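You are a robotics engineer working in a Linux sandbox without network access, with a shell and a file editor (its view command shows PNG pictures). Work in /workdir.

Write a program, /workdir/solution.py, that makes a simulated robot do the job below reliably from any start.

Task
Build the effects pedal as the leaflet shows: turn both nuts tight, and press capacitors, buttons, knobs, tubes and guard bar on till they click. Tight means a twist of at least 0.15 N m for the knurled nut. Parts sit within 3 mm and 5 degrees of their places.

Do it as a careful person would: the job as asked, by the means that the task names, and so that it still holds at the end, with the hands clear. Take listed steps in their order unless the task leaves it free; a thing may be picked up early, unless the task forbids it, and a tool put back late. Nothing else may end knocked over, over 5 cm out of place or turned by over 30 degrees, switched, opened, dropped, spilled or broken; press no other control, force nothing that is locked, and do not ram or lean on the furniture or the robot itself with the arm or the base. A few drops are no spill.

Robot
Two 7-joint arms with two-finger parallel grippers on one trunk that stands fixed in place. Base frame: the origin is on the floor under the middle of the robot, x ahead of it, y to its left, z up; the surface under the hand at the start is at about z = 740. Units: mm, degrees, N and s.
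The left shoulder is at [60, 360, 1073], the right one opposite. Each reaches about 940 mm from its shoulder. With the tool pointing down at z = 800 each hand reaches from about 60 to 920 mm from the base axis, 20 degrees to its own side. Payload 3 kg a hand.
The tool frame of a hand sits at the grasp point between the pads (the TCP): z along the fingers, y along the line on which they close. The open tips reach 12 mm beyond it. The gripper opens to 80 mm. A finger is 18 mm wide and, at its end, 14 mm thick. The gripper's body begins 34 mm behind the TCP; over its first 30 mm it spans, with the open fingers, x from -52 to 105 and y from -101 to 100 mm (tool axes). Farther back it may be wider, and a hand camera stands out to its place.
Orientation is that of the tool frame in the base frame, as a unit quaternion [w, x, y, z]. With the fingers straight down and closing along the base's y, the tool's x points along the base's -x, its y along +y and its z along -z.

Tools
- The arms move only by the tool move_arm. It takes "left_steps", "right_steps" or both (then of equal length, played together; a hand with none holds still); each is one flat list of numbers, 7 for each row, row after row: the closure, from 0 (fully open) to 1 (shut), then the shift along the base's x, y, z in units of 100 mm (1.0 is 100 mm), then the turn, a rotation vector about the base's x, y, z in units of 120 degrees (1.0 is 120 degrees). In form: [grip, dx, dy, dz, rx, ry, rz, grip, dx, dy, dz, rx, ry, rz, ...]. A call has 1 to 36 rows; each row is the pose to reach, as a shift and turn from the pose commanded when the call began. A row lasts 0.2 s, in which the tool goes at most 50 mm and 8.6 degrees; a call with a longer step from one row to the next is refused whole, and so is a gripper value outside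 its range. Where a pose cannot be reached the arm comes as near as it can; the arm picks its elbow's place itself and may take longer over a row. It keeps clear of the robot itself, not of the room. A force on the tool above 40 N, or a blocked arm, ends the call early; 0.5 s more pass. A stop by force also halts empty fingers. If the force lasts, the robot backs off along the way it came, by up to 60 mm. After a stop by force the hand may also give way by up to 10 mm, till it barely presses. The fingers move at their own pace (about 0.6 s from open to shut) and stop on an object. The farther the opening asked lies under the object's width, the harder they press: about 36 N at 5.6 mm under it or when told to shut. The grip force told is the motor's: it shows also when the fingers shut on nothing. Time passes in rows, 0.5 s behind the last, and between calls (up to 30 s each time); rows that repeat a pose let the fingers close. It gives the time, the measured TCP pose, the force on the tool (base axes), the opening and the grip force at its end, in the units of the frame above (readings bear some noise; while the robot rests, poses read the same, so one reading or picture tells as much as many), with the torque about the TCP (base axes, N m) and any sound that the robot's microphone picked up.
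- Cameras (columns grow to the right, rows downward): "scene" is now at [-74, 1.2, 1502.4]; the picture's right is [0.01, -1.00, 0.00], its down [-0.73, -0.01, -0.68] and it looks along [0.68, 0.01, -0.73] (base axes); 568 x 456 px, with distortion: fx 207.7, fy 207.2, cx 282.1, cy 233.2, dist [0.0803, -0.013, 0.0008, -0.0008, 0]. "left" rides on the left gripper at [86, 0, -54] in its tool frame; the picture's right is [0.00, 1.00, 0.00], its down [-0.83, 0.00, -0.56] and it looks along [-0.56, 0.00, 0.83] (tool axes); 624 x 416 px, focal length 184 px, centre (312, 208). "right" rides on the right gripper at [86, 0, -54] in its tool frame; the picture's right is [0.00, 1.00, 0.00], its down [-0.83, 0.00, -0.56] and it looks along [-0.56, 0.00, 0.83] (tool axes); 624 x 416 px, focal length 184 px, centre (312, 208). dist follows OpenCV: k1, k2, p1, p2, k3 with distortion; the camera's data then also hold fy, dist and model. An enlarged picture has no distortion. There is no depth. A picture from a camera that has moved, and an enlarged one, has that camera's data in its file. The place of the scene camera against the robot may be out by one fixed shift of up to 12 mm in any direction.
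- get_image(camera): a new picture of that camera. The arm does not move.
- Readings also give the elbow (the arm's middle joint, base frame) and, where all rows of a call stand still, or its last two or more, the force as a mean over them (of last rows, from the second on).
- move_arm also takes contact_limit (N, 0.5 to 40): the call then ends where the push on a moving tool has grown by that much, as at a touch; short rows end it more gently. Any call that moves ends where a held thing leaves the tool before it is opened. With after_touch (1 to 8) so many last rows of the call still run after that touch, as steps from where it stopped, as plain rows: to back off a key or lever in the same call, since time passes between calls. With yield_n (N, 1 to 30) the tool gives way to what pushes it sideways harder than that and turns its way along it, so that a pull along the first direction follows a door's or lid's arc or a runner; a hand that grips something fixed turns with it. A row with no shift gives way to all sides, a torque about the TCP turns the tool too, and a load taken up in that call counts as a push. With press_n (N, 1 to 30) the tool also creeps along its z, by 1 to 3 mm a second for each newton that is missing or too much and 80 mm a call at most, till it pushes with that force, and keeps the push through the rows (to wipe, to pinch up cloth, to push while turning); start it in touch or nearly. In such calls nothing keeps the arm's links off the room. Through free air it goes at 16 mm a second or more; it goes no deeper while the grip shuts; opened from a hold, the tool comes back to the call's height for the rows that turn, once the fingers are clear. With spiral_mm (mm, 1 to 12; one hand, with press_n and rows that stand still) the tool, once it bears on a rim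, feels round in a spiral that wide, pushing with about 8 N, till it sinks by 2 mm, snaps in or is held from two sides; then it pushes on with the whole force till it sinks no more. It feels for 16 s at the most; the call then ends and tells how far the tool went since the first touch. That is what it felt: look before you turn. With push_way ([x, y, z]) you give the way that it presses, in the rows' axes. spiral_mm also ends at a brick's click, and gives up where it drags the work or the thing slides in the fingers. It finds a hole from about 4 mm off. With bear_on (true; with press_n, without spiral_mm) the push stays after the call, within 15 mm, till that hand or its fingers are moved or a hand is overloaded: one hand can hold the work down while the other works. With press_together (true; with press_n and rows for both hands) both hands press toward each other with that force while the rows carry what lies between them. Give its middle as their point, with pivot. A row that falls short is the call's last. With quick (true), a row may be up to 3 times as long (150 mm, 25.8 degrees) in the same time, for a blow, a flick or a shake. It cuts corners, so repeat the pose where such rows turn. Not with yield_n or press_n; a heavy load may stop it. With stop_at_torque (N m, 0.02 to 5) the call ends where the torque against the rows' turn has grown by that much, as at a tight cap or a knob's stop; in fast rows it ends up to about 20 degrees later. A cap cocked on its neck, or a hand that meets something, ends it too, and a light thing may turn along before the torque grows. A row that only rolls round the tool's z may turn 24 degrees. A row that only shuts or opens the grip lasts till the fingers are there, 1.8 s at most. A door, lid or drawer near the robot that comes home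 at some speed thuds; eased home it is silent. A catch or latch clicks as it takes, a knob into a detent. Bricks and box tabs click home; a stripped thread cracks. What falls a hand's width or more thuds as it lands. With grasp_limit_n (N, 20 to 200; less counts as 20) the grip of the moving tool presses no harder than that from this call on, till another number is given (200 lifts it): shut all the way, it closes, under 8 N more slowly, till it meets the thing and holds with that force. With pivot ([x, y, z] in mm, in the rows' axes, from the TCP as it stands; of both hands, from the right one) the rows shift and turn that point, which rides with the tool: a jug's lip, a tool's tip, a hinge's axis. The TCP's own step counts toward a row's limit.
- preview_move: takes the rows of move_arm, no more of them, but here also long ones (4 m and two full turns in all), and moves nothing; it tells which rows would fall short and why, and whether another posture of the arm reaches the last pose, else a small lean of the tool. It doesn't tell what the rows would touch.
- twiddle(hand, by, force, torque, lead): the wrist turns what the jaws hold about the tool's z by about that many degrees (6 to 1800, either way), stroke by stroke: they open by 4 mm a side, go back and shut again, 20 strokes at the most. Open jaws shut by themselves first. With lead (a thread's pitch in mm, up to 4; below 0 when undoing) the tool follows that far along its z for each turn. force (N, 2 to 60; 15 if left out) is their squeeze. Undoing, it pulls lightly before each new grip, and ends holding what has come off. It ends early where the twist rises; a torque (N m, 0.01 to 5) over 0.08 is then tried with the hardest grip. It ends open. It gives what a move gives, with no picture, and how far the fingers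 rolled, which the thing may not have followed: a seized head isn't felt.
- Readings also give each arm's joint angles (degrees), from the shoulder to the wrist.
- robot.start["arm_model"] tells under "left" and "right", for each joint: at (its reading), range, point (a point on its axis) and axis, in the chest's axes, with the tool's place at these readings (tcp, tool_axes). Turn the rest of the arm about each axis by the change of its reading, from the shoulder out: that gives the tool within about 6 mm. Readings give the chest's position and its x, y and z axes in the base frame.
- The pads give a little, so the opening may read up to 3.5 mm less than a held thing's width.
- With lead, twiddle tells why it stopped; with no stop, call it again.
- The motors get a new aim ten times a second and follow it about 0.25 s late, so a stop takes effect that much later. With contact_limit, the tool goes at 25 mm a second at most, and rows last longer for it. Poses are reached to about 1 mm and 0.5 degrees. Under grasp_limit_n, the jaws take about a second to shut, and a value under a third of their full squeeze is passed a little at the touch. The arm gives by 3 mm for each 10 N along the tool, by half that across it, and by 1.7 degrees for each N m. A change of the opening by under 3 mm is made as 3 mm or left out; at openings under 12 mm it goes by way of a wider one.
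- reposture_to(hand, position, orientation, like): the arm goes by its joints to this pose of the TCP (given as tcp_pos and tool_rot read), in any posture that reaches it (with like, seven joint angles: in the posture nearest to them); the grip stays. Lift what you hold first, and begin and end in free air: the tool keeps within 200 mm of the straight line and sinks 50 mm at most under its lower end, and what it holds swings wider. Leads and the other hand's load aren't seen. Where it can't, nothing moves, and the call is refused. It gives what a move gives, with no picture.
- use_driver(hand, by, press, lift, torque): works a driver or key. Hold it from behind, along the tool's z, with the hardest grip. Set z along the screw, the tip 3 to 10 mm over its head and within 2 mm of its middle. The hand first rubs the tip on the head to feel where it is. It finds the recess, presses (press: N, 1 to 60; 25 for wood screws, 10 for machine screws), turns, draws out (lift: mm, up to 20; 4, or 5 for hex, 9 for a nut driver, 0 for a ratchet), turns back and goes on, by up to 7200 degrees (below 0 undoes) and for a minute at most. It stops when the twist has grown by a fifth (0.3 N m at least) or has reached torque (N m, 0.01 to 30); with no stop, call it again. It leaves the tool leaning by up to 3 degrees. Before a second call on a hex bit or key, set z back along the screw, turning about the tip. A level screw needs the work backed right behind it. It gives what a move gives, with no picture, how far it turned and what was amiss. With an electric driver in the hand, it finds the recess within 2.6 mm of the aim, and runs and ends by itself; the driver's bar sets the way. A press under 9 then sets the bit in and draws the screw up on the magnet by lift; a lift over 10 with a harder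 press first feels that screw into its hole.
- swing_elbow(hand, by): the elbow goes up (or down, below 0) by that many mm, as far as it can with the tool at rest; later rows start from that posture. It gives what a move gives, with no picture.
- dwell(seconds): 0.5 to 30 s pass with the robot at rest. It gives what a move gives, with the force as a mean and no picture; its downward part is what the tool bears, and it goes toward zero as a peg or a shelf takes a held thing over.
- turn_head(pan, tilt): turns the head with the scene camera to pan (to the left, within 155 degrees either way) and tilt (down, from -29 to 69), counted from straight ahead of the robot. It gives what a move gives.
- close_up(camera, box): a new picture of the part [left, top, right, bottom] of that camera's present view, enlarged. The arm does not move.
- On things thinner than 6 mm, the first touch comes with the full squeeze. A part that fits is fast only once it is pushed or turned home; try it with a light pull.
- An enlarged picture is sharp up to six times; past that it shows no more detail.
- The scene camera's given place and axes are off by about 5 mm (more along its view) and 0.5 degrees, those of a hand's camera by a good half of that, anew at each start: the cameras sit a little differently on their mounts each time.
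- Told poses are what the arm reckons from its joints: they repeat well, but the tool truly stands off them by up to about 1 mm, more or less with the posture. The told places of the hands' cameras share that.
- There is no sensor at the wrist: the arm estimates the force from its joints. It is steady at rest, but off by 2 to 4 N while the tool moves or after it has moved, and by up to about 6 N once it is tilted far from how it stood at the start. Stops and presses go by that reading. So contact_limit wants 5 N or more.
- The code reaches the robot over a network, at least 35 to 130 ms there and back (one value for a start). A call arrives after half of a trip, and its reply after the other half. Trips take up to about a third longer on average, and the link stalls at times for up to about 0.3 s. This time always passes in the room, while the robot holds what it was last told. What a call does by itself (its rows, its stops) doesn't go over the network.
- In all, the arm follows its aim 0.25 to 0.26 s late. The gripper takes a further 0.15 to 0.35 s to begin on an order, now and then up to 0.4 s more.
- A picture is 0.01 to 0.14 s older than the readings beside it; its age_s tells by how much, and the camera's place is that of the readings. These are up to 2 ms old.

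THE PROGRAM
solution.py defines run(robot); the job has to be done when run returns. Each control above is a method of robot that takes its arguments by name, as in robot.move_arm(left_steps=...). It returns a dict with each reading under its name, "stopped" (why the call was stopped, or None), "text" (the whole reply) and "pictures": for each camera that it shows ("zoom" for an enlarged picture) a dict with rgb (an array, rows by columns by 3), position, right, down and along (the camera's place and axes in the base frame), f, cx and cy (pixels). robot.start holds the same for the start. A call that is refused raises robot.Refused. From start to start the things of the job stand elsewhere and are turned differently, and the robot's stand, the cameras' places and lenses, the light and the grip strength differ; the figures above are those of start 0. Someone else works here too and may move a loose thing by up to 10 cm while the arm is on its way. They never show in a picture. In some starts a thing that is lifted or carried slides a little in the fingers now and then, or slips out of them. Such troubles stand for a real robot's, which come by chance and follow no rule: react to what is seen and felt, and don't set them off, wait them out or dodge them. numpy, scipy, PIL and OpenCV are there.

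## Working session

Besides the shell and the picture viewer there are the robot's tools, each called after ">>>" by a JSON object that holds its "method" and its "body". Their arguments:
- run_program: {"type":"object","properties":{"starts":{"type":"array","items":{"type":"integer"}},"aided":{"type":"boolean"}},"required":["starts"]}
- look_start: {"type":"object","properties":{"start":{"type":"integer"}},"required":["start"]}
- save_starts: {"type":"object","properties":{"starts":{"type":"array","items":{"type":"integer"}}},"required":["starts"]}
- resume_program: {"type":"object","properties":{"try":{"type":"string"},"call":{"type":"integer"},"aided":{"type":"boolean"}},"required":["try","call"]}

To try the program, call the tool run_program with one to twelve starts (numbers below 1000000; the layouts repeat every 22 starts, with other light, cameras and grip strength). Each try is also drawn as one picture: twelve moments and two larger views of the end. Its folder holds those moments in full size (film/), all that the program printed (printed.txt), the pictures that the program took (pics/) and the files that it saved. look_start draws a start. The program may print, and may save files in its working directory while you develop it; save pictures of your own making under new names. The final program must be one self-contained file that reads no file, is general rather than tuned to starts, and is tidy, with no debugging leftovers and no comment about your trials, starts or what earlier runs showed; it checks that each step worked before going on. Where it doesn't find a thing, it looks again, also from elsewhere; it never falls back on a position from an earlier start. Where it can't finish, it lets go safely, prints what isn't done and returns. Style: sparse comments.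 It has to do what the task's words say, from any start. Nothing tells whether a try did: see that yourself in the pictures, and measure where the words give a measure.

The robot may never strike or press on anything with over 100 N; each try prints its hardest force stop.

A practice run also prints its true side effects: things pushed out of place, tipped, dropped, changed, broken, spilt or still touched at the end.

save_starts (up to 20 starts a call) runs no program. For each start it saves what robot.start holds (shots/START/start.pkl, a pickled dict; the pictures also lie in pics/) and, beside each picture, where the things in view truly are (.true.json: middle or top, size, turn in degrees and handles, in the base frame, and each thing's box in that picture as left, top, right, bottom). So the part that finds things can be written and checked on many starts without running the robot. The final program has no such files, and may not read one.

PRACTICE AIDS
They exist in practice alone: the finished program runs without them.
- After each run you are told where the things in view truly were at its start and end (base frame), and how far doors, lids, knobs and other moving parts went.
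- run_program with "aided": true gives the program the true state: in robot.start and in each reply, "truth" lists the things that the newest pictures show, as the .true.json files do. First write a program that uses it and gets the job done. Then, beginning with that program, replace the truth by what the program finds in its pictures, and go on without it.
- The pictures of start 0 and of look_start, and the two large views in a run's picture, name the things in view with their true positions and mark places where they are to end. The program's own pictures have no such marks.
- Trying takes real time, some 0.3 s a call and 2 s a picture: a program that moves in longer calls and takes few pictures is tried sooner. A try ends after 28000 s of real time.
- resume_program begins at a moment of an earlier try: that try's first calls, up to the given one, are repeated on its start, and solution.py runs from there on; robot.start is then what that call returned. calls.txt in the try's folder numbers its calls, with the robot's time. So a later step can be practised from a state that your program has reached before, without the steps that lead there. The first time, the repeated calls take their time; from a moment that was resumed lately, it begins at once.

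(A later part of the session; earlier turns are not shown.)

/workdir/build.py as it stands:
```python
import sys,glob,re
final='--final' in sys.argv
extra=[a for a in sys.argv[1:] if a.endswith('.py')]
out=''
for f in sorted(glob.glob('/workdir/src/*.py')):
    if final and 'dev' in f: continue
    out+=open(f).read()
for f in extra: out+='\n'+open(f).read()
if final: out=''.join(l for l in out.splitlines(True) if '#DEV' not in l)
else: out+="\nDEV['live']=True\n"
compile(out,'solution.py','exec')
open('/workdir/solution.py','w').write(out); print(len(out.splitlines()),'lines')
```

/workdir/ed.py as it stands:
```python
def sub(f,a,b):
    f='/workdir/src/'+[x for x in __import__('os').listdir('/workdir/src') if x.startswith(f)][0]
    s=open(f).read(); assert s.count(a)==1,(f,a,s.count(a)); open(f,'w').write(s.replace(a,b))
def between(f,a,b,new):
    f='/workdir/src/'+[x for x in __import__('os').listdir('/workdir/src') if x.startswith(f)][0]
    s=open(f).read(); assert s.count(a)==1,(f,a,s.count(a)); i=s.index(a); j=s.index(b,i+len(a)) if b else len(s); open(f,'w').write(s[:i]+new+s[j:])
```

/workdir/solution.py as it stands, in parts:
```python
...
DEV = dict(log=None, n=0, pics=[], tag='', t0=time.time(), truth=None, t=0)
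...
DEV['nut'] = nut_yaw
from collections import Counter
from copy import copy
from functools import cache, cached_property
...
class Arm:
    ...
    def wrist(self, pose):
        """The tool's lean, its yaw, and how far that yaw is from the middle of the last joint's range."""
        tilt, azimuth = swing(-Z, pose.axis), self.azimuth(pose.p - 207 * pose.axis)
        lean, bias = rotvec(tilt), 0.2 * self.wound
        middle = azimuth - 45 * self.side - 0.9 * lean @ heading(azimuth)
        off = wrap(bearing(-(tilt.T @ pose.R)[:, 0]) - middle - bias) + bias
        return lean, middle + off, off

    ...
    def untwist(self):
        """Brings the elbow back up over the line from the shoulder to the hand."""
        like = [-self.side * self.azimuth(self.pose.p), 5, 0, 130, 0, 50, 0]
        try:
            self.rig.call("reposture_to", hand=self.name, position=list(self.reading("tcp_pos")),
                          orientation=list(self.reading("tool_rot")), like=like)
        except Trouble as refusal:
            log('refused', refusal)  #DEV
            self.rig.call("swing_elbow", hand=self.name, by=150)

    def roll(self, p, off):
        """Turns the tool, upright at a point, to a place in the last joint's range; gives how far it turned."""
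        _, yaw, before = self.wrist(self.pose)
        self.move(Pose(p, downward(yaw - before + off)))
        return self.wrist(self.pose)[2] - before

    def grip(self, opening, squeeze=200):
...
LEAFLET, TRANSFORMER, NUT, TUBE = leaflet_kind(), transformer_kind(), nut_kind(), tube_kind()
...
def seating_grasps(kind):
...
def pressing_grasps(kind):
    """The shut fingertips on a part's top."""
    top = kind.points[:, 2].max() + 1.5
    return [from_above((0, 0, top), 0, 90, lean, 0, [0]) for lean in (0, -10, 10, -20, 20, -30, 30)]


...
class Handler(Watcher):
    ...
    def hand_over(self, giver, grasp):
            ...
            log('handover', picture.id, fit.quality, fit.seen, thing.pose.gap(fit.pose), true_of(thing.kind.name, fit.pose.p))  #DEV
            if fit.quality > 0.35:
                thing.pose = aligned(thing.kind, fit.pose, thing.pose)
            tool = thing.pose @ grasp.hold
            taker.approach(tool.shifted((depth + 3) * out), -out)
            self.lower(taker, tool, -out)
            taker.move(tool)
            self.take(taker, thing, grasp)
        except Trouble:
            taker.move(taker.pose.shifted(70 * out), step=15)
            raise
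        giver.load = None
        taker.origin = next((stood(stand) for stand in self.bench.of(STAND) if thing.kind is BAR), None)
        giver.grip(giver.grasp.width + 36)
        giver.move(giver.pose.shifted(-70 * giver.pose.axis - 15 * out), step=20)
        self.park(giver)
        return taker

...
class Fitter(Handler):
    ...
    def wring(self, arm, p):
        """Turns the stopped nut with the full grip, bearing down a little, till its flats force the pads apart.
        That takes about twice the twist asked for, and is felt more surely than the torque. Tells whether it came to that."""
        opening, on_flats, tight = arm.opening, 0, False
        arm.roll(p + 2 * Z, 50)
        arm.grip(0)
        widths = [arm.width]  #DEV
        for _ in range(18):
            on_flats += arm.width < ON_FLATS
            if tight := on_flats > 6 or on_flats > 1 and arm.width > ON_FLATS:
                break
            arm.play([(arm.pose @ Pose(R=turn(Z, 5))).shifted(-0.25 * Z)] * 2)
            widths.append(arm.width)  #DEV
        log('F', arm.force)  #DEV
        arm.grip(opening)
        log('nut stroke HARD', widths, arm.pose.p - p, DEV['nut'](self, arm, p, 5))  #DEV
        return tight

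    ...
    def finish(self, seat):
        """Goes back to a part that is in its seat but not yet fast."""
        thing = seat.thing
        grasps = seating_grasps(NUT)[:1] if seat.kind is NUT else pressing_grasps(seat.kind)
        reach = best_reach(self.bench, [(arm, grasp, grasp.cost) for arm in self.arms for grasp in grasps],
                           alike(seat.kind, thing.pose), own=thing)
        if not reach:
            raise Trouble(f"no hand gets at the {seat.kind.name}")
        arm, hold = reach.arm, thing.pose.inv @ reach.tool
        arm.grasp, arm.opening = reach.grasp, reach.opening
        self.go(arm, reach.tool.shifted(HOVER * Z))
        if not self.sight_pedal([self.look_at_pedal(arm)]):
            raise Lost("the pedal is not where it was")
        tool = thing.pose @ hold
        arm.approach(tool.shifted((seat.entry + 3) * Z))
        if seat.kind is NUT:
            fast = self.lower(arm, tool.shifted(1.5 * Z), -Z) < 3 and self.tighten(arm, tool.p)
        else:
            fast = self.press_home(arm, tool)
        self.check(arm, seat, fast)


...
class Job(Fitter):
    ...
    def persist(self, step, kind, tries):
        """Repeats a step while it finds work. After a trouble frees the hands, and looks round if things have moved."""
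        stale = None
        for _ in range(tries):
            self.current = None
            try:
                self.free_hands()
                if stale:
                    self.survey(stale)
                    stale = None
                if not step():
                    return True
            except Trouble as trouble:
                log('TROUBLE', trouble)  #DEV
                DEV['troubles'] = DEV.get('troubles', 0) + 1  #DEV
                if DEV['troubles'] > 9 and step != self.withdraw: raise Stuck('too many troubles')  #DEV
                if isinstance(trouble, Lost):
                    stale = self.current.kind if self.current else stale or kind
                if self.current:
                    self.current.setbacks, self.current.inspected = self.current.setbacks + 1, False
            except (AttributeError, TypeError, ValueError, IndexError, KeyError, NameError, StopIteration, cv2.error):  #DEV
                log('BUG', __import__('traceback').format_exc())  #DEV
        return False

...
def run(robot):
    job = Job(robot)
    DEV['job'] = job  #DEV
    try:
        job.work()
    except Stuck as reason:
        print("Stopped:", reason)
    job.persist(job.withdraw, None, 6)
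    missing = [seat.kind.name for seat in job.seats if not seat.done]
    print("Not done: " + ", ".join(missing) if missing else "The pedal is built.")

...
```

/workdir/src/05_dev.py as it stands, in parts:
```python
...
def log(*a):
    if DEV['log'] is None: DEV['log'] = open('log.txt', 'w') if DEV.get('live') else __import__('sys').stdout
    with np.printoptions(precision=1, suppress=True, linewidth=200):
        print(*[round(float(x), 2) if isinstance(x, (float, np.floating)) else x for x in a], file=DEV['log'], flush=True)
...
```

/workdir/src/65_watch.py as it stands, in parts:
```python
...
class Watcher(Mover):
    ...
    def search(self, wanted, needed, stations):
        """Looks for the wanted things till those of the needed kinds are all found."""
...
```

```bash
cd /workdir; python - <<'E'
import re,glob
for f in sorted(glob.glob('runs/029_start*/log.txt')):
    L=[l for l in open(f,errors='ignore') if l.startswith('nut stroke')]
    out=[]
    n=0
    for a,b in zip(L,L[1:]):
        n+=1
        if 'HARD' in b:
            ya=re.search(r"YAW', \[(.*?)\]",a); yb=re.search(r"YAW', \[(.*?)\]",b)
            if ya and yb:
                A=eval(ya.group(1)); B=eval(yb.group(1))
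                d=((A[0]-A[1])-(B[0]-B[1])+180)%360-180
                out.append((n,d,B[1]-A[1]))
            else: out.append((n,'?'))
            n=-1
    print(f.split('/')[1],out)
E
grep -a "moment" runs/029_start52/calls.txt | head -2; head -c 600 runs/029_start52/calls.txt
```

```text
029_start10 [(9, 13.0, 0.0), (9, 14.0, 0.0)]
029_start36 [(9, 11.0, 1.0), (9, 10.0, 0.0)]
029_start40 [(9, 11.0, 0.0), (9, 9.0, 0.0)]
029_start44 [(9, 13.0, 0.0), (9, 13.0, 0.0)]
029_start45 [(9, 15.0, -1.0), (9, 18.0, 1.0)]
029_start46 [(9, 13.0, 0.0), (9, 11.0, 1.0)]
029_start47 [(9, 8.0, -1.0), (9, 9.0, 0.0)]
029_start48 [(9, 11.0, 0.0), (9, 9.0, 1.0)]
029_start5 [(9, 9.0, 0.0), (9, 10.0, 0.0)]
029_start50 [(9, 9.0, 0.0), (9, 9.0, 0.0)]
029_start51 [(9, 9.0, 0.0), (9, 10.0, 0.0)]
029_start52 [(9, 14.0, 0.0)]
1 1.8 s move_arm
2 3.5 s move_arm
3 3.6 s close_up
4 7.0 s close_up
5 13.1 s move_arm
6 15.7 s move_arm
7 15.8 s close_up
8 16.0 s close_up
9 20.8 s move_arm
10 24.7 s move_arm
11 24.9 s close_up
12 25.1 s close_up
13 29.7 s move_arm
14 32.5 s move_arm
15 32.6 s close_up
16 32.8 s close_up
17 32.9 s close_up
18 33.1 s close_up
19 33.2 s close_up
20 36.1 s move_arm
21 39.3 s move_arm
22 39.4 s close_up
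23 39.5 s close_up
24 39.7 s close_up
25 39.8 s close_up
26 40.0 s close_up
27 59.5 s move_arm
28 62.2 s move_arm
29 62.4 s close_up
30 62.5 s close_up
31 62.6 s close_up
32 62.8 s close_up
33 65
```

```bash
cd /workdir; grep -aoh "heard: [a-z ,]*" runs/029_*/log.txt | sort | uniq -c; cat > /tmp/e.py <<'E'
from ed import *
sub('70', "grasps = seating_grasps(NUT)[:1] if seat.kind is NUT else pressing_grasps(seat.kind)", "grasps = (seating_grasps if seat.kind is NUT else pressing_grasps)(seat.kind)")
sub('70', '''        """Turns the stopped nut with the full grip, bearing down a little, till its flats force the pads apart.
        That takes about twice the twist asked for, and is felt more surely than the torque. Tells whether it came to that."""''',
'''        """Turns the stopped nut with the full grip till its flats force the pads apart; tells whether it came to that.
        The squeeze times the width of a flat is more than the twist that is asked for."""''')
sub('70', "                log('TROUBLE', trouble)  #DEV\n", "                print(f\"Setback: {trouble}.\")\n                log('TROUBLE', trouble)  #DEV\n")
sub('70', 'print("Stopped:", reason)', 'print(f"Stopped: {reason}.")')
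sub('30', '''        except Trouble as refusal:
            log('refused', refusal)  #DEV
''', '''        except Trouble:
''')
sub('30', '''        """Turns the tool, upright at a point, to a place in the last joint's range; gives how far it turned."""''', '''        """Turns the tool, upright at a point, to a place in the last joint's range."""''')
sub('30', "        return self.wrist(self.pose)[2] - before\n", "")
E
PYTHONPATH=/workdir python /tmp/e.py; python build.py --final; python -m pyflakes solution.py 2>&1 | head; python - <<'E'
import ast,re,collections
src=open('/workdir/solution.py').read()
tree=ast.parse(src)
names=collections.Counter(re.findall(r'[A-Za-z_]\w*',src))
for n in ast.walk(tree):
    if isinstance(n,(ast.FunctionDef,ast.ClassDef)) and names[n.name]<2 and not n.name.startswith('__'): print('unused def',n.name)
    if isinstance(n,ast.Attribute) and isinstance(n.ctx,ast.Store) and names[n.attr]<2: print('unused attr',n.attr)
    if isinstance(n,ast.FunctionDef):
        st={x.id for x in ast.walk(n) if isinstance(x,ast.Name) and isinstance(x.ctx,ast.Store)}|{a.arg for a in n.args.args}
        ld={x.id for x in ast.walk(n) if isinstance(x,ast.Name) and isinstance(x.ctx,ast.Load)}
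        u=st-ld-{'_','self'}
        if u: print(n.name,'unused',u)
for n in tree.body:
    if isinstance(n,ast.Assign):
        for x in ast.walk(n):
            if isinstance(x,ast.Name) and isinstance(x.ctx,ast.Store) and names[x.id]<2: print('unused const',x.id)
print('DEV' in src, 'log(' in src.replace('np.log(',''), max(map(len,src.splitlines())), sum(len(l)>130 for l in src.splitlines()))
doc=[ast.get_docstring(n) for n in ast.walk(tree) if isinstance(n,(ast.FunctionDef,ast.ClassDef)) and ast.get_docstring(n)]
print(len(doc),'docstrings', [l for l in src.splitlines() if '#' in l and '----' not in l])
E
```

```text
    105 heard: snap
      7 heard: snap stopped in row 
      1 heard: thud stopped 
2518 lines
python3.13: No module named pyflakes
agreement unused {'rates'}
unused def run
False False 133 2
126 docstrings ['# How the colour inside an edge differs from that outside it; ANY takes every contrast.', '# Pedal frame: x from the switches toward the tubes, z up from the underside of the base.', '# Places for the hands to look from: ahead of the pedal, to its side, above it, and their yaw.', "ON_FLATS = 21.9  # the opening under which the pads lie on a nut's flats", '            if seat.kind is BAR:  # it rolls at each touch, and only the rim tells how low it hangs']
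```

```bash
cd /workdir; grep -n "trial\|earlier\|start [0-9]\|seen in\|tested\|practice" solution.py; awk 'length>130{print NR": "$0}' solution.py; sed -n '/^def run/,$p' solution.py; md5sum solution.py; cp solution.py final_a.py
```

```text
495:     P += [(x, y, z) for x, z in ((88, -44), (79, -51), (70, -58), (97, -58), (84, -66), (106, -72), (60, -72), (48, -77), (36, -82))
1420:         sides = [(0, 0, offsets), (90, 1, offsets)] + [(a, 6 - abs(wrap(a - 45, 90)) / 10, [0]) for a in range(0, 180, 15) if a % 90]
def run(robot):
    job = Job(robot)
    try:
        job.work()
    except Stuck as reason:
        print(f"Stopped: {reason}.")
    job.persist(job.withdraw, None, 6)
    missing = [seat.kind.name for seat in job.seats if not seat.done]
    print("Not done: " + ", ".join(missing) if missing else "The pedal is built.")
221e38281ea6098ee5a403f83ca0df7b  solution.py
```

```bash
cd /workdir; cat > /tmp/e.py <<'E'
from ed import *
sub('30', '''    P += [(x, y, z) for x, z in ((88, -44), (79, -51), (70, -58), (97, -58), (84, -66), (106, -72), (60, -72), (48, -77), (36, -82))
          for y in (-13, 0, 13)]
''', '''    camera = ((88, -44), (79, -51), (70, -58), (97, -58), (84, -66), (106, -72), (60, -72), (48, -77), (36, -82))
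    P += [(x, y, z) for x, z in camera for y in (-13, 0, 13)]
''')
sub('50', '''        sides = [(0, 0, offsets), (90, 1, offsets)] + [(a, 6''', '''        sides = [(0, 0, offsets), (90, 1, offsets)]
        sides += [(a, 6''')
sub('10', "from collections import Counter\n", '"""Builds the effects pedal: finds the parts with the hand cameras, and fits them in the leaflet\'s order."""\nfrom collections import Counter\n')
E
PYTHONPATH=/workdir python /tmp/e.py; python build.py --final; python -c "import solution" && cp solution.py final_a.py; head -5 solution.py
```

```text
2520 lines
"""Builds the effects pedal: finds the parts with the hand cameras, and fits them in the leaflet's order."""
from collections import Counter
from copy import copy
from functools import cache, cached_property
```

>>> {"method": "run_program", "body": {"starts": [97,99,100,101,103,104,105,107,108,109,110,111]}}

```text
start 97: the program ran to its end; ended at 1288 s after 702 calls; force stops 0; side effects: none; picture: runs/032_start97/film.png
truly, at the start (base frame, mm): circuit board middle [293.0, 268.0, 770.0], turned 76.0 degrees; transformer middle [421.0, 137.0, 761.0], turned -68.0 degrees; pedal cover middle [496.0, 283.0, 772.0], turned -138.0 degrees; blue capacitor middle [563.0, 70.0, 756.0], turned -12.0 degrees; blue capacitor middle [275.0, 28.0, 756.0], turned 0.0 degrees; knurled nut middle [277.0, -90.0, 754.0], turned 145.0 degrees; knurled nut middle [390.0, -239.0, 754.0], turned -49.0 degrees; foot button middle [283.0, -179.0, 756.0], turned -66.0 degrees; foot button middle [338.0, -91.0, 756.0], turned -107.0 degrees; cream knob middle [584.0, -12.0, 757.0], turned 124.0 degrees; yellow knob middle [269.0, -22.0, 757.0], turned 43.0 degrees; teal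 knob middle [506.0, -137.0, 757.0], turned -159.0 degrees; amplifier tube middle [549.0, -77.0, 759.0], turned 86.0 degrees; amplifier tube middle [278.0, -296.0, 759.0], turned 84.0 degrees; guard bar middle [540.0, -240.0, 783.0], turned -90.0 degrees; leaflet middle [764.0, 31.0, 873.0], turned -94.0 degrees
truly, at the end (base frame, mm): circuit board middle [485.0, -8.0, 787.0], turned -93.0 degrees; transformer middle [425.0, -5.0, 772.0], turned -93.0 degrees; pedal cover middle [459.0, -8.0, 778.0], turned -93.0 degrees; blue capacitor middle [497.0, -62.0, 779.0], turned 106.0 degrees; knurled nut middle [420.0, -57.0, 802.0], turned 125.0 degrees; knurled nut middle [426.0, 46.0, 802.0], turned -44.0 degrees; foot button middle [426.0, 46.0, 816.0], turned -9.0 degrees; foot button middle [420.0, -57.0, 816.0], turned -95.0 degrees; cream knob middle [469.0, 37.0, 807.0], turned 118.0 degrees; yellow knob middle [466.0, -7.0, 807.0], turned 24.0 degrees; teal knob middle [464.0, -51.0, 807.0], turned -104.0 degrees; amplifier tube middle [501.0, 15.0, 811.0], turned -167.0 degrees; amplifier tube middle [498.0, -33.0, 811.0], turned -46.0 degrees; guard bar middle [499.0, -10.0, 827.0], turned -93.0 degrees; teal t-shirt middle [729.0, 482.0, 783.0], its own corners (two of the hem, then the upper outer ends) [[821.0, 492.0, 743.0], [718.0, 467.0, 743.0], [812.0, 594.0, 755.0], [797.0, 423.0, 741.0]], the middle of its top edge [619.0, 514.0, 745.0], 12% lying open; purple plug middle [721.0, -567.0, 746.0], turned 90.0 degrees
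Setback: the transformer seems to have moved.
Setback: the transformer is not where it was seen.
The pedal is built.

start 99: the program ran to its end; ended at 1413 s after 825 calls; force stops 0; side effects: none; picture: runs/032_start99/film.png
truly, at the start (base frame, mm): circuit board middle [593.0, 115.0, 777.0], turned 98.0 degrees; transformer middle [501.0, -65.0, 758.0], turned 110.0 degrees; pedal cover middle [742.0, 209.0, 772.0], turned 22.0 degrees; blue capacitor middle [581.0, -152.0, 756.0], turned 104.0 degrees; blue capacitor middle [503.0, -318.0, 747.0], turned -178.0 degrees; knurled nut middle [576.0, -289.0, 754.0], turned 35.0 degrees; knurled nut middle [530.0, -270.0, 754.0], turned 18.0 degrees; foot button middle [803.0, 85.0, 756.0], turned 13.0 degrees; foot button middle [543.0, -166.0, 756.0], turned -67.0 degrees; cream knob middle [811.0, -197.0, 757.0], turned -118.0 degrees; yellow knob middle [753.0, -317.0, 757.0], turned -133.0 degrees; teal knob middle [609.0, -7.0, 757.0], turned -118.0 degrees; amplifier tube middle [744.0, -206.0, 759.0], turned 25.0 degrees; amplifier tube middle [602.0, -61.0, 759.0], turned -66.0 degrees; guard bar middle [790.0, -290.0, 783.0], turned -90.0 degrees; pedal base middle [705.0, -60.0, 783.0], turned -90.0 degrees
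truly, at the end (base frame, mm): circuit board middle [731.0, -61.0, 787.0], turned -90.0 degrees; transformer middle [671.0, -61.0, 772.0], turned 90.0 degrees; pedal cover middle [705.0, -61.0, 778.0], turned -90.0 degrees; blue capacitor middle [745.0, -114.0, 779.0], turned 122.0 degrees; knurled nut middle [669.0, -113.0, 802.0], turned 15.0 degrees; knurled nut middle [668.0, -9.0, 802.0], turned 12.0 degrees; foot button middle [668.0, -9.0, 816.0], turned -3.0 degrees; foot button middle [669.0, -113.0, 816.0], turned -67.0 degrees; cream knob middle [712.0, -17.0, 807.0], turned -134.0 degrees; yellow knob middle [712.0, -61.0, 807.0], turned -73.0 degrees; teal knob middle [712.0, -105.0, 807.0], turned 123.0 degrees; amplifier tube middle [745.0, -85.0, 811.0], turned -43.0 degrees; amplifier tube middle [745.0, -37.0, 811.0], turned 17.0 degrees; guard bar middle [745.0, -61.0, 827.0], turned -90.0 degrees
Setback: the transformer is not where it was seen.
The pedal is built.

start 100: the program ran to its end; ended at 1302 s after 721 calls; force stops 0; side effects: none; picture: runs/032_start100/film.png
truly, at the start (base frame, mm): circuit board middle [625.0, 224.0, 770.0], turned -173.0 degrees; transformer middle [621.0, -67.0, 761.0], turned -3.0 degrees; pedal cover middle [790.0, 235.0, 772.0], turned -90.0 degrees; blue capacitor middle [870.0, -260.0, 756.0], turned -6.0 degrees; blue capacitor middle [662.0, -117.0, 756.0], turned -92.0 degrees; knurled nut middle [605.0, 114.0, 754.0], turned -94.0 degrees; knurled nut middle [753.0, -265.0, 754.0], turned 62.0 degrees; foot button middle [821.0, 108.0, 756.0], turned 156.0 degrees; foot button middle [807.0, -211.0, 756.0], turned -161.0 degrees; cream knob middle [668.0,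 -169.0, 757.0], turned -12.0 degrees; yellow knob middle [597.0, -260.0, 757.0], turned -91.0 degrees; teal knob middle [685.0, 119.0, 757.0], turned 11.0 degrees; amplifier tube middle [812.0, -136.0, 759.0], turned 143.0 degrees; amplifier tube middle [589.0, -221.0, 759.0], turned 21.0 degrees; guard bar middle [840.0, -240.0, 783.0], turned -90.0 degrees; pedal base middle [755.0, -10.0, 783.0], turned -90.0 degrees
truly, at the end (base frame, mm): circuit board middle [783.0, -11.0, 787.0], turned -91.0 degrees; transformer middle [724.0, -10.0, 772.0], turned 90.0 degrees; pedal cover middle [757.0, -10.0, 778.0], turned -91.0 degrees; blue capacitor middle [798.0, 42.0, 779.0], turned -148.0 degrees; blue capacitor middle [797.0, -64.0, 779.0], turned 130.0 degrees; knurled nut middle [721.0, 42.0, 802.0], turned -116.0 degrees; knurled nut middle [721.0, -62.0, 802.0], turned 79.0 degrees; foot button middle [721.0, 42.0, 816.0], turned 171.0 degrees; foot button middle [721.0, -62.0, 816.0], turned 93.0 degrees; cream knob middle [765.0, 33.0, 807.0], turned -38.0 degrees; yellow knob middle [764.0, -11.0, 807.0], turned -122.0 degrees; teal knob middle [764.0, -55.0, 807.0], turned 25.0 degrees; amplifier tube middle [797.0, -35.0, 811.0], turned 74.0 degrees; amplifier tube middle [798.0, 13.0, 811.0], turned 90.0 degrees; guard bar middle [797.0, -10.0, 827.0], turned -91.0 degrees
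The pedal is built.

start 101: the program ran to its end; ended at 1557 s after 878 calls; force stops 0; side effects: none; picture: runs/032_start101/film.png
truly, at the start (base frame, mm): circuit board middle [654.0, 142.0, 770.0], turned -170.0 degrees; transformer middle [681.0, -207.0, 761.0], turned -1.0 degrees; pedal cover middle [786.0, 276.0, 772.0], turned 170.0 degrees; blue capacitor middle [753.0, 108.0, 756.0], turned 93.0 degrees; blue capacitor middle [588.0, -96.0, 756.0], turned -33.0 degrees; knurled nut middle [876.0, -299.0, 754.0], turned 174.0 degrees; knurled nut middle [888.0, -135.0, 754.0], turned -127.0 degrees; foot button middle [569.0, -3.0, 756.0], turned -128.0 degrees; foot button middle [756.0, -235.0, 756.0], turned 153.0 degrees; cream knob middle [551.0, -160.0, 749.0], turned 86.0 degrees; yellow knob middle [711.0, -257.0, 757.0], turned -146.0 degrees; teal knob middle [645.0, -128.0, 757.0], turned -164.0 degrees; amplifier tube middle [785.0, -124.0, 759.0], turned -136.0 degrees; amplifier tube middle [862.0, -57.0, 759.0], turned -58.0 degrees; guard bar middle [840.0, -240.0, 783.0], turned -90.0 degrees; pedal base middle [755.0, -10.0, 783.0], turned -90.0 degrees
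truly, at the end (base frame, mm): circuit board middle [782.0, -10.0, 787.0], turned -90.0 degrees; transformer middle [722.0, -10.0, 772.0], turned 90.0 degrees; pedal cover middle [756.0, -10.0, 778.0], turned -90.0 degrees; blue capacitor middle [795.0, -63.0, 779.0], turned 109.0 degrees; blue capacitor middle [796.0, 43.0, 779.0], turned -124.0 degrees; knurled nut middle [720.0, 42.0, 802.0], turned 166.0 degrees; knurled nut middle [719.0, -62.0, 802.0], turned -104.0 degrees; foot button middle [720.0, 42.0, 816.0], turned -129.0 degrees; foot button middle [719.0, -62.0, 816.0], turned -162.0 degrees; cream knob middle [763.0, 34.0, 807.0], turned 37.0 degrees; yellow knob middle [763.0, -10.0, 807.0], turned -131.0 degrees; teal knob middle [762.0, -54.0, 807.0], turned -120.0 degrees; amplifier tube middle [796.0, 14.0, 811.0], turned 76.0 degrees; amplifier tube middle [795.0, -34.0, 811.0], turned 77.0 degrees; guard bar middle [877.0, -241.0, 758.0], turned -91.0 degrees
Setback: the guard bar slipped out of the right hand.
Setback: there is no way to take the guard bar.
Setback: there is no way to take the guard bar.
Setback: there is no way to take the guard bar.
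Setback: there is no way to take the guard bar.
Setback: there is no way to take the guard bar.
Setback: there is no way to take the guard bar.
Setback: there is no way to take the guard bar.
Setback: there is no way to take the guard bar.
Setback: there is no way to take the guard bar.
Setback: there is no way to take the guard bar.
Setback: there is no way to take the guard bar.
Setback: there is no way to take the guard bar.
Stopped: the guard bar could not be fitted.
Not done: guard bar

start 103: the program ran to its end; ended at 1330 s after 750 calls; force stops 0; side effects: none; picture: runs/032_start103/film.png
truly, at the start (base frame, mm): circuit board middle [564.0, 164.0, 776.0], turned 88.0 degrees; transformer middle [584.0, -156.0, 761.0], turned 165.0 degrees; pedal cover middle [744.0, 260.0, 772.0], turned 83.0 degrees; blue capacitor middle [504.0, -268.0, 747.0], turned -79.0 degrees; blue capacitor middle [825.0, -261.0, 756.0], turned -128.0 degrees; knurled nut middle [645.0, 117.0, 754.0], turned 54.0 degrees; knurled nut middle [545.0, -275.0, 754.0], turned 69.0 degrees; foot button middle [617.0, 9.0, 756.0], turned -103.0 degrees; foot button middle [600.0, -204.0, 756.0], turned -81.0 degrees; cream knob middle [574.0, -32.0, 757.0], turned 130.0 degrees; yellow knob middle [609.0, -292.0, 757.0], turned -113.0 degrees; teal knob middle [516.0, -77.0, 757.0], turned 137.0 degrees; amplifier tube middle [523.0, 39.0, 759.0], turned 157.0 degrees; amplifier tube middle [563.0, -79.0, 759.0], turned -129.0 degrees; guard bar middle [790.0, -240.0, 783.0], turned -90.0 degrees; pedal base middle [705.0, -10.0, 783.0], turned -90.0 degrees
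truly, at the end (base frame, mm): circuit board middle [734.0, -11.0, 787.0], turned -90.0 degrees; transformer middle [673.0, -10.0, 772.0], turned -90.0 degrees; pedal cover middle [708.0, -11.0, 778.0], turned -90.0 degrees; blue capacitor middle [748.0, -64.0, 779.0], turned 40.0 degrees; blue capacitor middle [748.0, 42.0, 779.0], turned -133.0 degrees; knurled nut middle [671.0, 42.0, 802.0], turned 21.0 degrees; knurled nut middle [671.0, -62.0, 802.0], turned 128.0 degrees; foot button middle [671.0, 42.0, 816.0], turned -163.0 degrees; foot button middle [671.0, -62.0, 816.0], turned -66.0 degrees; cream knob middle [715.0, 33.0, 807.0], turned 144.0 degrees; yellow knob middle [715.0, -11.0, 807.0], turned -53.0 degrees; teal knob middle [715.0, -55.0, 807.0], turned 107.0 degrees; amplifier tube middle [748.0, 13.0, 811.0], turned -163.0 degrees; amplifier tube middle [748.0, -35.0, 811.0], turned 91.0 degrees; guard bar middle [748.0, -11.0, 827.0], turned -90.0 degrees
Setback: the circuit board seems to have moved.
Setback: the circuit board is not where it was seen.
Setback: no capacitor is to be found.
The pedal is built.

start 104: the program ran to its end; ended at 1507 s after 854 calls; force stops 0; side effects: none; picture: runs/032_start104/film.png
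truly, at the start (base frame, mm): circuit board middle [600.0, 285.0, 778.0], turned -90.0 degrees; transformer middle [566.0, 164.0, 761.0], turned 81.0 degrees; pedal cover middle [744.0, 319.0, 772.0], turned 139.0 degrees; blue capacitor middle [839.0, -88.0, 756.0], turned 39.0 degrees; blue capacitor middle [813.0, -33.0, 756.0], turned -149.0 degrees; knurled nut middle [582.0, -148.0, 754.0], turned -102.0 degrees; knurled nut middle [517.0, 115.0, 754.0], turned 79.0 degrees; foot button middle [598.0, -60.0, 756.0], turned 147.0 degrees; foot button middle [822.0, 37.0, 756.0], turned 65.0 degrees; cream knob middle [530.0, -191.0, 757.0], turned 8.0 degrees; yellow knob middle [749.0, -165.0, 757.0], turned -84.0 degrees; teal knob middle [694.0, -148.0, 757.0], turned -180.0 degrees; amplifier tube middle [518.0, -129.0, 759.0], turned -29.0 degrees; amplifier tube middle [590.0, -13.0, 759.0], turned -127.0 degrees; guard bar middle [790.0, -190.0, 783.0], turned -90.0 degrees; pedal base middle [705.0, 40.0, 783.0], turned -90.0 degrees
truly, at the end (base frame, mm): circuit board middle [759.0, 72.0, 787.0], turned -94.0 degrees; transformer middle [699.0, 77.0, 772.0], turned 86.0 degrees; pedal cover middle [734.0, 74.0, 778.0], turned -93.0 degrees; blue capacitor middle [776.0, 124.0, 779.0], turned -139.0 degrees; knurled nut middle [694.0, 24.0, 802.0], turned -104.0 degrees; knurled nut middle [700.0, 128.0, 802.0], turned 59.0 degrees; foot button middle [694.0, 24.0, 816.0], turned 135.0 degrees; foot button middle [700.0, 128.0, 816.0], turned 47.0 degrees; cream knob middle [743.0, 117.0, 807.0], turned 66.0 degrees; yellow knob middle [740.0, 73.0, 807.0], turned -28.0 degrees; teal knob middle [737.0, 29.0, 807.0], turned 172.0 degrees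; amplifier tube middle [771.0, 47.0, 811.0], turned 73.0 degrees; amplifier tube middle [774.0, 95.0, 811.0], turned -167.0 degrees; guard bar middle [774.0, 72.0, 827.0], turned -93.0 degrees
Setback: the capacitor is not where it was seen.
The pedal is built.

start 105: the program ran to its end; ended at 1274 s after 723 calls; force stops 0; side effects: none; picture: runs/032_start105/film.png
truly, at the start (base frame, mm): circuit board middle [561.0, 268.0, 776.0], turned -35.0 degrees; transformer middle [607.0, 49.0, 761.0], turned 121.0 degrees; pedal cover middle [750.0, 271.0, 772.0], turned 43.0 degrees; blue capacitor middle [527.0, 157.0, 756.0], turned -24.0 degrees; blue capacitor middle [594.0, -191.0, 756.0], turned -89.0 degrees; knurled nut middle [508.0, -103.0, 751.0], turned 173.0 degrees; knurled nut middle [819.0, -84.0, 754.0], turned -105.0 degrees; foot button middle [797.0, -32.0, 756.0], turned 155.0 degrees; foot button middle [685.0, -125.0, 756.0], turned 92.0 degrees; cream knob middle [738.0, -109.0, 757.0], turned 172.0 degrees; yellow knob middle [547.0, -7.0, 757.0], turned -73.0 degrees; teal knob middle [521.0, -161.0, 757.0], turned -53.0 degrees; amplifier tube middle [596.0, -67.0, 759.0], turned 151.0 degrees; amplifier tube middle [714.0, -181.0, 759.0], turned 90.0 degrees; guard bar middle [790.0, -190.0, 783.0], turned -90.0 degrees; pedal base middle [705.0, 40.0, 783.0], turned -90.0 degrees
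truly, at the end (base frame, mm): circuit board middle [733.0, 39.0, 787.0], turned -92.0 degrees; transformer middle [673.0, 42.0, 772.0], turned -92.0 degrees; pedal cover middle [708.0, 41.0, 778.0], turned -92.0 degrees; blue capacitor middle [745.0, -15.0, 779.0], turned 107.0 degrees; blue capacitor middle [750.0, 91.0, 779.0], turned -114.0 degrees; knurled nut middle [673.0, 94.0, 802.0], turned 74.0 degrees; knurled nut middle [669.0, -10.0, 802.0], turned -76.0 degrees; foot button middle [669.0, -10.0, 816.0], turned -178.0 degrees; foot button middle [673.0, 94.0, 816.0], turned 0.0 degrees; cream knob middle [716.0, 84.0, 807.0], turned 94.0 degrees; yellow knob middle [714.0, 40.0, 807.0], turned -75.0 degrees; teal knob middle [713.0, -4.0, 807.0], turned -100.0 degrees; amplifier tube middle [748.0, 62.0, 811.0], turned -166.0 degrees; amplifier tube middle [746.0, 14.0, 811.0], turned 135.0 degrees; guard bar middle [748.0, 39.0, 827.0], turned -92.0 degrees
Setback: the button is not where it was seen.
The pedal is built.

start 107: the program ran to its end; ended at 1482 s after 900 calls; force stops 0; side effects: none; picture: runs/032_start107/film.png
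truly, at the start (base frame, mm): circuit board middle [539.0, 346.0, 774.0], turned -118.0 degrees; transformer middle [522.0, -175.0, 761.0], turned 69.0 degrees; pedal cover middle [744.0, 312.0, 772.0], turned -14.0 degrees; blue capacitor middle [831.0, 155.0, 756.0], turned -58.0 degrees; blue capacitor middle [585.0, 211.0, 756.0], turned -62.0 degrees; knurled nut middle [666.0, -57.0, 754.0], turned -108.0 degrees; knurled nut middle [809.0, 95.0, 754.0], turned -157.0 degrees; foot button middle [516.0, 38.0, 756.0], turned 35.0 degrees; foot button middle [833.0, -1.0, 756.0], turned -57.0 degrees; cream knob middle [833.0, -80.0, 757.0], turned 119.0 degrees; yellow knob middle [614.0, -133.0, 757.0], turned 105.0 degrees; teal knob middle [831.0, -155.0, 757.0], turned 4.0 degrees; amplifier tube middle [565.0, -3.0, 759.0], turned -154.0 degrees; amplifier tube middle [662.0, -121.0, 759.0], turned 51.0 degrees; guard bar middle [790.0, -140.0, 783.0], turned -90.0 degrees; pedal base middle [705.0, 90.0, 783.0], turned -90.0 degrees
truly, at the end (base frame, mm): circuit board middle [733.0, 92.0, 787.0], turned -91.0 degrees; transformer middle [673.0, 92.0, 772.0], turned 89.0 degrees; pedal cover middle [707.0, 92.0, 778.0], turned -91.0 degrees; blue capacitor middle [748.0, 144.0, 779.0], turned -133.0 degrees; blue capacitor middle [746.0, 38.0, 779.0], turned 129.0 degrees; knurled nut middle [670.0, 40.0, 802.0], turned -125.0 degrees; knurled nut middle [672.0, 144.0, 802.0], turned -80.0 degrees; foot button middle [670.0, 40.0, 816.0], turned 19.0 degrees; foot button middle [672.0, 144.0, 816.0], turned 16.0 degrees; cream knob middle [714.0, 136.0, 807.0], turned 133.0 degrees; yellow knob middle [714.0, 92.0, 807.0], turned 133.0 degrees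; teal knob middle [713.0, 48.0, 807.0], turned 108.0 degrees; amplifier tube middle [746.0, 67.0, 811.0], turned -120.0 degrees; amplifier tube middle [747.0, 115.0, 811.0], turned -164.0 degrees; guard bar middle [747.0, 91.0, 827.0], turned -91.0 degrees
Setback: the transformer is not where it was seen.
Setback: the cream knob does not go into its place.
The pedal is built.

start 108: the program ran to its end; ended at 1332 s after 759 calls; force stops 0; side effects: none; picture: runs/032_start108/film.png
truly, at the start (base frame, mm): circuit board middle [529.0, 350.0, 777.0], turned 139.0 degrees; transformer middle [758.0, 223.0, 761.0], turned -165.0 degrees; pedal cover middle [690.0, 335.0, 772.0], turned -90.0 degrees; blue capacitor middle [781.0, -134.0, 756.0], turned -28.0 degrees; blue capacitor middle [689.0, -28.0, 756.0], turned 10.0 degrees; knurled nut middle [488.0, -78.0, 754.0], turned -40.0 degrees; knurled nut middle [785.0, -10.0, 754.0], turned 6.0 degrees; foot button middle [580.0, 199.0, 756.0], turned 72.0 degrees; foot button middle [513.0, -123.0, 756.0], turned 89.0 degrees; cream knob middle [784.0, -199.0, 757.0], turned 66.0 degrees; yellow knob middle [522.0, 23.0, 757.0], turned -74.0 degrees; teal knob middle [560.0, 37.0, 757.0], turned 104.0 degrees; amplifier tube middle [636.0, -46.0, 759.0], turned 98.0 degrees; amplifier tube middle [487.0, 67.0, 759.0], turned -164.0 degrees; guard bar middle [740.0, -140.0, 783.0], turned -90.0 degrees; pedal base middle [655.0, 90.0, 783.0], turned -90.0 degrees
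truly, at the end (base frame, mm): circuit board middle [682.0, 91.0, 787.0], turned -90.0 degrees; transformer middle [621.0, 90.0, 772.0], turned -90.0 degrees; pedal cover middle [656.0, 91.0, 778.0], turned -90.0 degrees; blue capacitor middle [696.0, 38.0, 779.0], turned 108.0 degrees; blue capacitor middle [696.0, 144.0, 779.0], turned -153.0 degrees; knurled nut middle [620.0, 143.0, 802.0], turned -40.0 degrees; knurled nut middle [619.0, 39.0, 802.0], turned 67.0 degrees; foot button middle [619.0, 39.0, 816.0], turned 87.0 degrees; foot button middle [620.0, 143.0, 816.0], turned 118.0 degrees; cream knob middle [663.0, 135.0, 807.0], turned -104.0 degrees; yellow knob middle [663.0, 91.0, 807.0], turned -119.0 degrees; teal knob middle [663.0, 47.0, 807.0], turned 180.0 degrees; amplifier tube middle [696.0, 67.0, 811.0], turned -43.0 degrees; amplifier tube middle [696.0, 115.0, 811.0], turned -162.0 degrees; guard bar middle [696.0, 91.0, 827.0], turned -90.0 degrees; teal t-shirt middle [929.0, 582.0, 783.0], its own corners (two of the hem, then the upper outer ends) [[1021.0, 592.0, 743.0], [918.0, 567.0, 743.0], [1012.0, 694.0, 755.0], [997.0, 523.0, 741.0]], the middle of its top edge [819.0, 614.0, 745.0], 12% lying open
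Setback: the capacitor seems to have moved.
Setback: the capacitor is not where it was seen.
The pedal is built.

start 109: the program ran to its end; ended at 1205 s after 660 calls; force stops 0; side effects: none; picture: runs/032_start109/film.png
truly, at the start (base frame, mm): circuit board middle [543.0, 202.0, 776.0], turned 48.0 degrees; transformer middle [773.0, 59.0, 761.0], turned 50.0 degrees; pedal cover middle [690.0, 185.0, 772.0], turned -90.0 degrees; blue capacitor middle [751.0, -198.0, 756.0], turned 99.0 degrees; blue capacitor middle [767.0, -344.0, 756.0], turned -6.0 degrees; knurled nut middle [468.0, -330.0, 754.0], turned 130.0 degrees; knurled nut middle [478.0, -200.0, 754.0], turned -143.0 degrees; foot button middle [588.0, 68.0, 756.0], turned 66.0 degrees; foot button middle [626.0, -189.0, 756.0], turned 0.0 degrees; cream knob middle [668.0, -232.0, 757.0], turned 8.0 degrees; yellow knob middle [552.0, -156.0, 757.0], turned 147.0 degrees; teal knob middle [711.0, -165.0, 757.0], turned -60.0 degrees; amplifier tube middle [581.0, -296.0, 759.0], turned 58.0 degrees; amplifier tube middle [632.0, -229.0, 759.0], turned 52.0 degrees; guard bar middle [740.0, -290.0, 783.0], turned -90.0 degrees; pedal base middle [655.0, -60.0, 783.0], turned -90.0 degrees
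truly, at the end (base frame, mm): circuit board middle [683.0, -61.0, 787.0], turned -91.0 degrees; transformer middle [623.0, -60.0, 772.0], turned 89.0 degrees; pedal cover middle [656.0, -60.0, 778.0], turned -90.0 degrees; blue capacitor middle [696.0, -114.0, 779.0], turned -51.0 degrees; blue capacitor middle [698.0, -8.0, 779.0], turned 69.0 degrees; knurled nut middle [621.0, -8.0, 802.0], turned 144.0 degrees; knurled nut middle [620.0, -112.0, 802.0], turned -143.0 degrees; foot button middle [621.0, -8.0, 816.0], turned 66.0 degrees; foot button middle [620.0, -112.0, 816.0], turned 14.0 degrees; cream knob middle [664.0, -17.0, 807.0], turned 8.0 degrees; yellow knob middle [664.0, -61.0, 807.0], turned 162.0 degrees; teal knob middle [663.0, -105.0, 807.0], turned -76.0 degrees; amplifier tube middle [696.0, -85.0, 811.0], turned 136.0 degrees; amplifier tube middle [697.0, -37.0, 811.0], turned -164.0 degrees; guard bar middle [696.0, -61.0, 827.0], turned -90.0 degrees; blue plug middle [921.0, -547.0, 746.0], turned 90.0 degrees
The pedal is built.

start 110: the program ran to its end; ended at 1405 s after 773 calls; force stops 0; side effects: none; picture: runs/032_start110/film.png
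truly, at the start (base frame, mm): circuit board middle [557.0, 211.0, 777.0], turned 63.0 degrees; transformer middle [524.0, -37.0, 761.0], turned 139.0 degrees; pedal cover middle [690.0, 185.0, 772.0], turned -90.0 degrees; blue capacitor middle [772.0, -10.0, 756.0], turned 145.0 degrees; blue capacitor middle [723.0, 53.0, 756.0], turned 123.0 degrees; knurled nut middle [533.0, -301.0, 754.0], turned 96.0 degrees; knurled nut middle [477.0, -332.0, 754.0], turned -31.0 degrees; foot button middle [755.0, -173.0, 756.0], turned 64.0 degrees; foot button middle [672.0, -335.0, 756.0], turned 96.0 degrees; cream knob middle [481.0, -246.0, 757.0], turned -93.0 degrees; yellow knob middle [792.0, -274.0, 757.0], turned -60.0 degrees; teal knob middle [829.0, -319.0, 749.0], turned -103.0 degrees; amplifier tube middle [483.0, -104.0, 759.0], turned -49.0 degrees; amplifier tube middle [705.0, -274.0, 759.0], turned 110.0 degrees; guard bar middle [740.0, -290.0, 783.0], turned -90.0 degrees; pedal base middle [655.0, -60.0, 783.0], turned -90.0 degrees
truly, at the end (base frame, mm): circuit board middle [683.0, -60.0, 787.0], turned -90.0 degrees; transformer middle [623.0, -59.0, 772.0], turned 90.0 degrees; pedal cover middle [657.0, -59.0, 778.0], turned -91.0 degrees; blue capacitor middle [698.0, -7.0, 779.0], turned 41.0 degrees; blue capacitor middle [697.0, -113.0, 779.0], turned 131.0 degrees; knurled nut middle [621.0, -7.0, 802.0], turned 107.0 degrees; knurled nut middle [620.0, -111.0, 802.0], turned -17.0 degrees; foot button middle [621.0, -7.0, 816.0], turned 34.0 degrees; foot button middle [620.0, -111.0, 816.0], turned 126.0 degrees; cream knob middle [665.0, -16.0, 807.0], turned -107.0 degrees; yellow knob middle [664.0, -60.0, 807.0], turned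 10.0 degrees; teal knob middle [664.0, -104.0, 807.0], turned -8.0 degrees; amplifier tube middle [697.0, -84.0, 811.0], turned -44.0 degrees; amplifier tube middle [698.0, -36.0, 811.0], turned -164.0 degrees; guard bar middle [697.0, -60.0, 827.0], turned -91.0 degrees; blue plug middle [921.0, -547.0, 746.0], turned 90.0 degrees
Setback: the transformer slipped out of the left hand.
Setback: the cover slipped out of the left hand.
The pedal is built.

start 111: the program ran to its end; ended at 1363 s after 730 calls; force stops 0; side effects: none; picture: runs/032_start111/film.png
truly, at the start (base frame, mm): circuit board middle [500.0, 285.0, 778.0], turned -90.0 degrees; transformer middle [507.0, 155.0, 761.0], turned 94.0 degrees; pedal cover middle [632.0, 333.0, 772.0], turned -7.0 degrees; blue capacitor middle [417.0, -181.0, 756.0], turned 68.0 degrees; blue capacitor middle [441.0, 296.0, 756.0], turned 77.0 degrees; knurled nut middle [477.0, -161.0, 754.0], turned 165.0 degrees; knurled nut middle [484.0, -70.0, 754.0], turned -158.0 degrees; foot button middle [398.0, -57.0, 751.0], turned -92.0 degrees; foot button middle [717.0, -59.0, 756.0], turned -133.0 degrees; cream knob middle [707.0, 85.0, 757.0], turned 130.0 degrees; yellow knob middle [627.0, -204.0, 757.0], turned -153.0 degrees; teal knob middle [627.0, -62.0, 757.0], turned -177.0 degrees; amplifier tube middle [511.0, 81.0, 759.0], turned -154.0 degrees; amplifier tube middle [741.0, -114.0, 759.0], turned 153.0 degrees; guard bar middle [690.0, -190.0, 783.0], turned -90.0 degrees; pedal base middle [605.0, 40.0, 783.0], turned -90.0 degrees
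truly, at the end (base frame, mm): circuit board middle [634.0, 38.0, 787.0], turned -90.0 degrees; transformer middle [574.0, 39.0, 772.0], turned 90.0 degrees; pedal cover middle [608.0, 38.0, 778.0], turned -90.0 degrees; knurled nut middle [571.0, -13.0, 802.0], turned 149.0 degrees; knurled nut middle [571.0, 91.0, 802.0], turned -160.0 degrees; foot button middle [571.0, 91.0, 816.0], turned -100.0 degrees; foot button middle [571.0, -13.0, 816.0], turned -163.0 degrees; cream knob middle [615.0, 82.0, 807.0], turned 179.0 degrees; yellow knob middle [615.0, 38.0, 807.0], turned 117.0 degrees; teal knob middle [615.0, -6.0, 807.0], turned -161.0 degrees; amplifier tube middle [648.0, 14.0, 811.0], turned -133.0 degrees; amplifier tube middle [648.0, 62.0, 811.0], turned -163.0 degrees; guard bar middle [648.0, 38.0, 827.0], turned -90.0 degrees; teal t-shirt middle [879.0, 532.0, 783.0], its own corners (two of the hem, then the upper outer ends) [[971.0, 542.0, 743.0], [868.0, 517.0, 743.0], [962.0, 644.0, 755.0], [947.0, 473.0, 741.0]], the middle of its top edge [769.0, 564.0, 745.0], 12% lying open; purple plug middle [871.0, -517.0, 746.0], turned 90.0 degrees; blue plug middle [871.0, -447.0, 746.0], turned 90.0 degrees
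Setback: the tube is not where it was seen.
The pedal is built.
```

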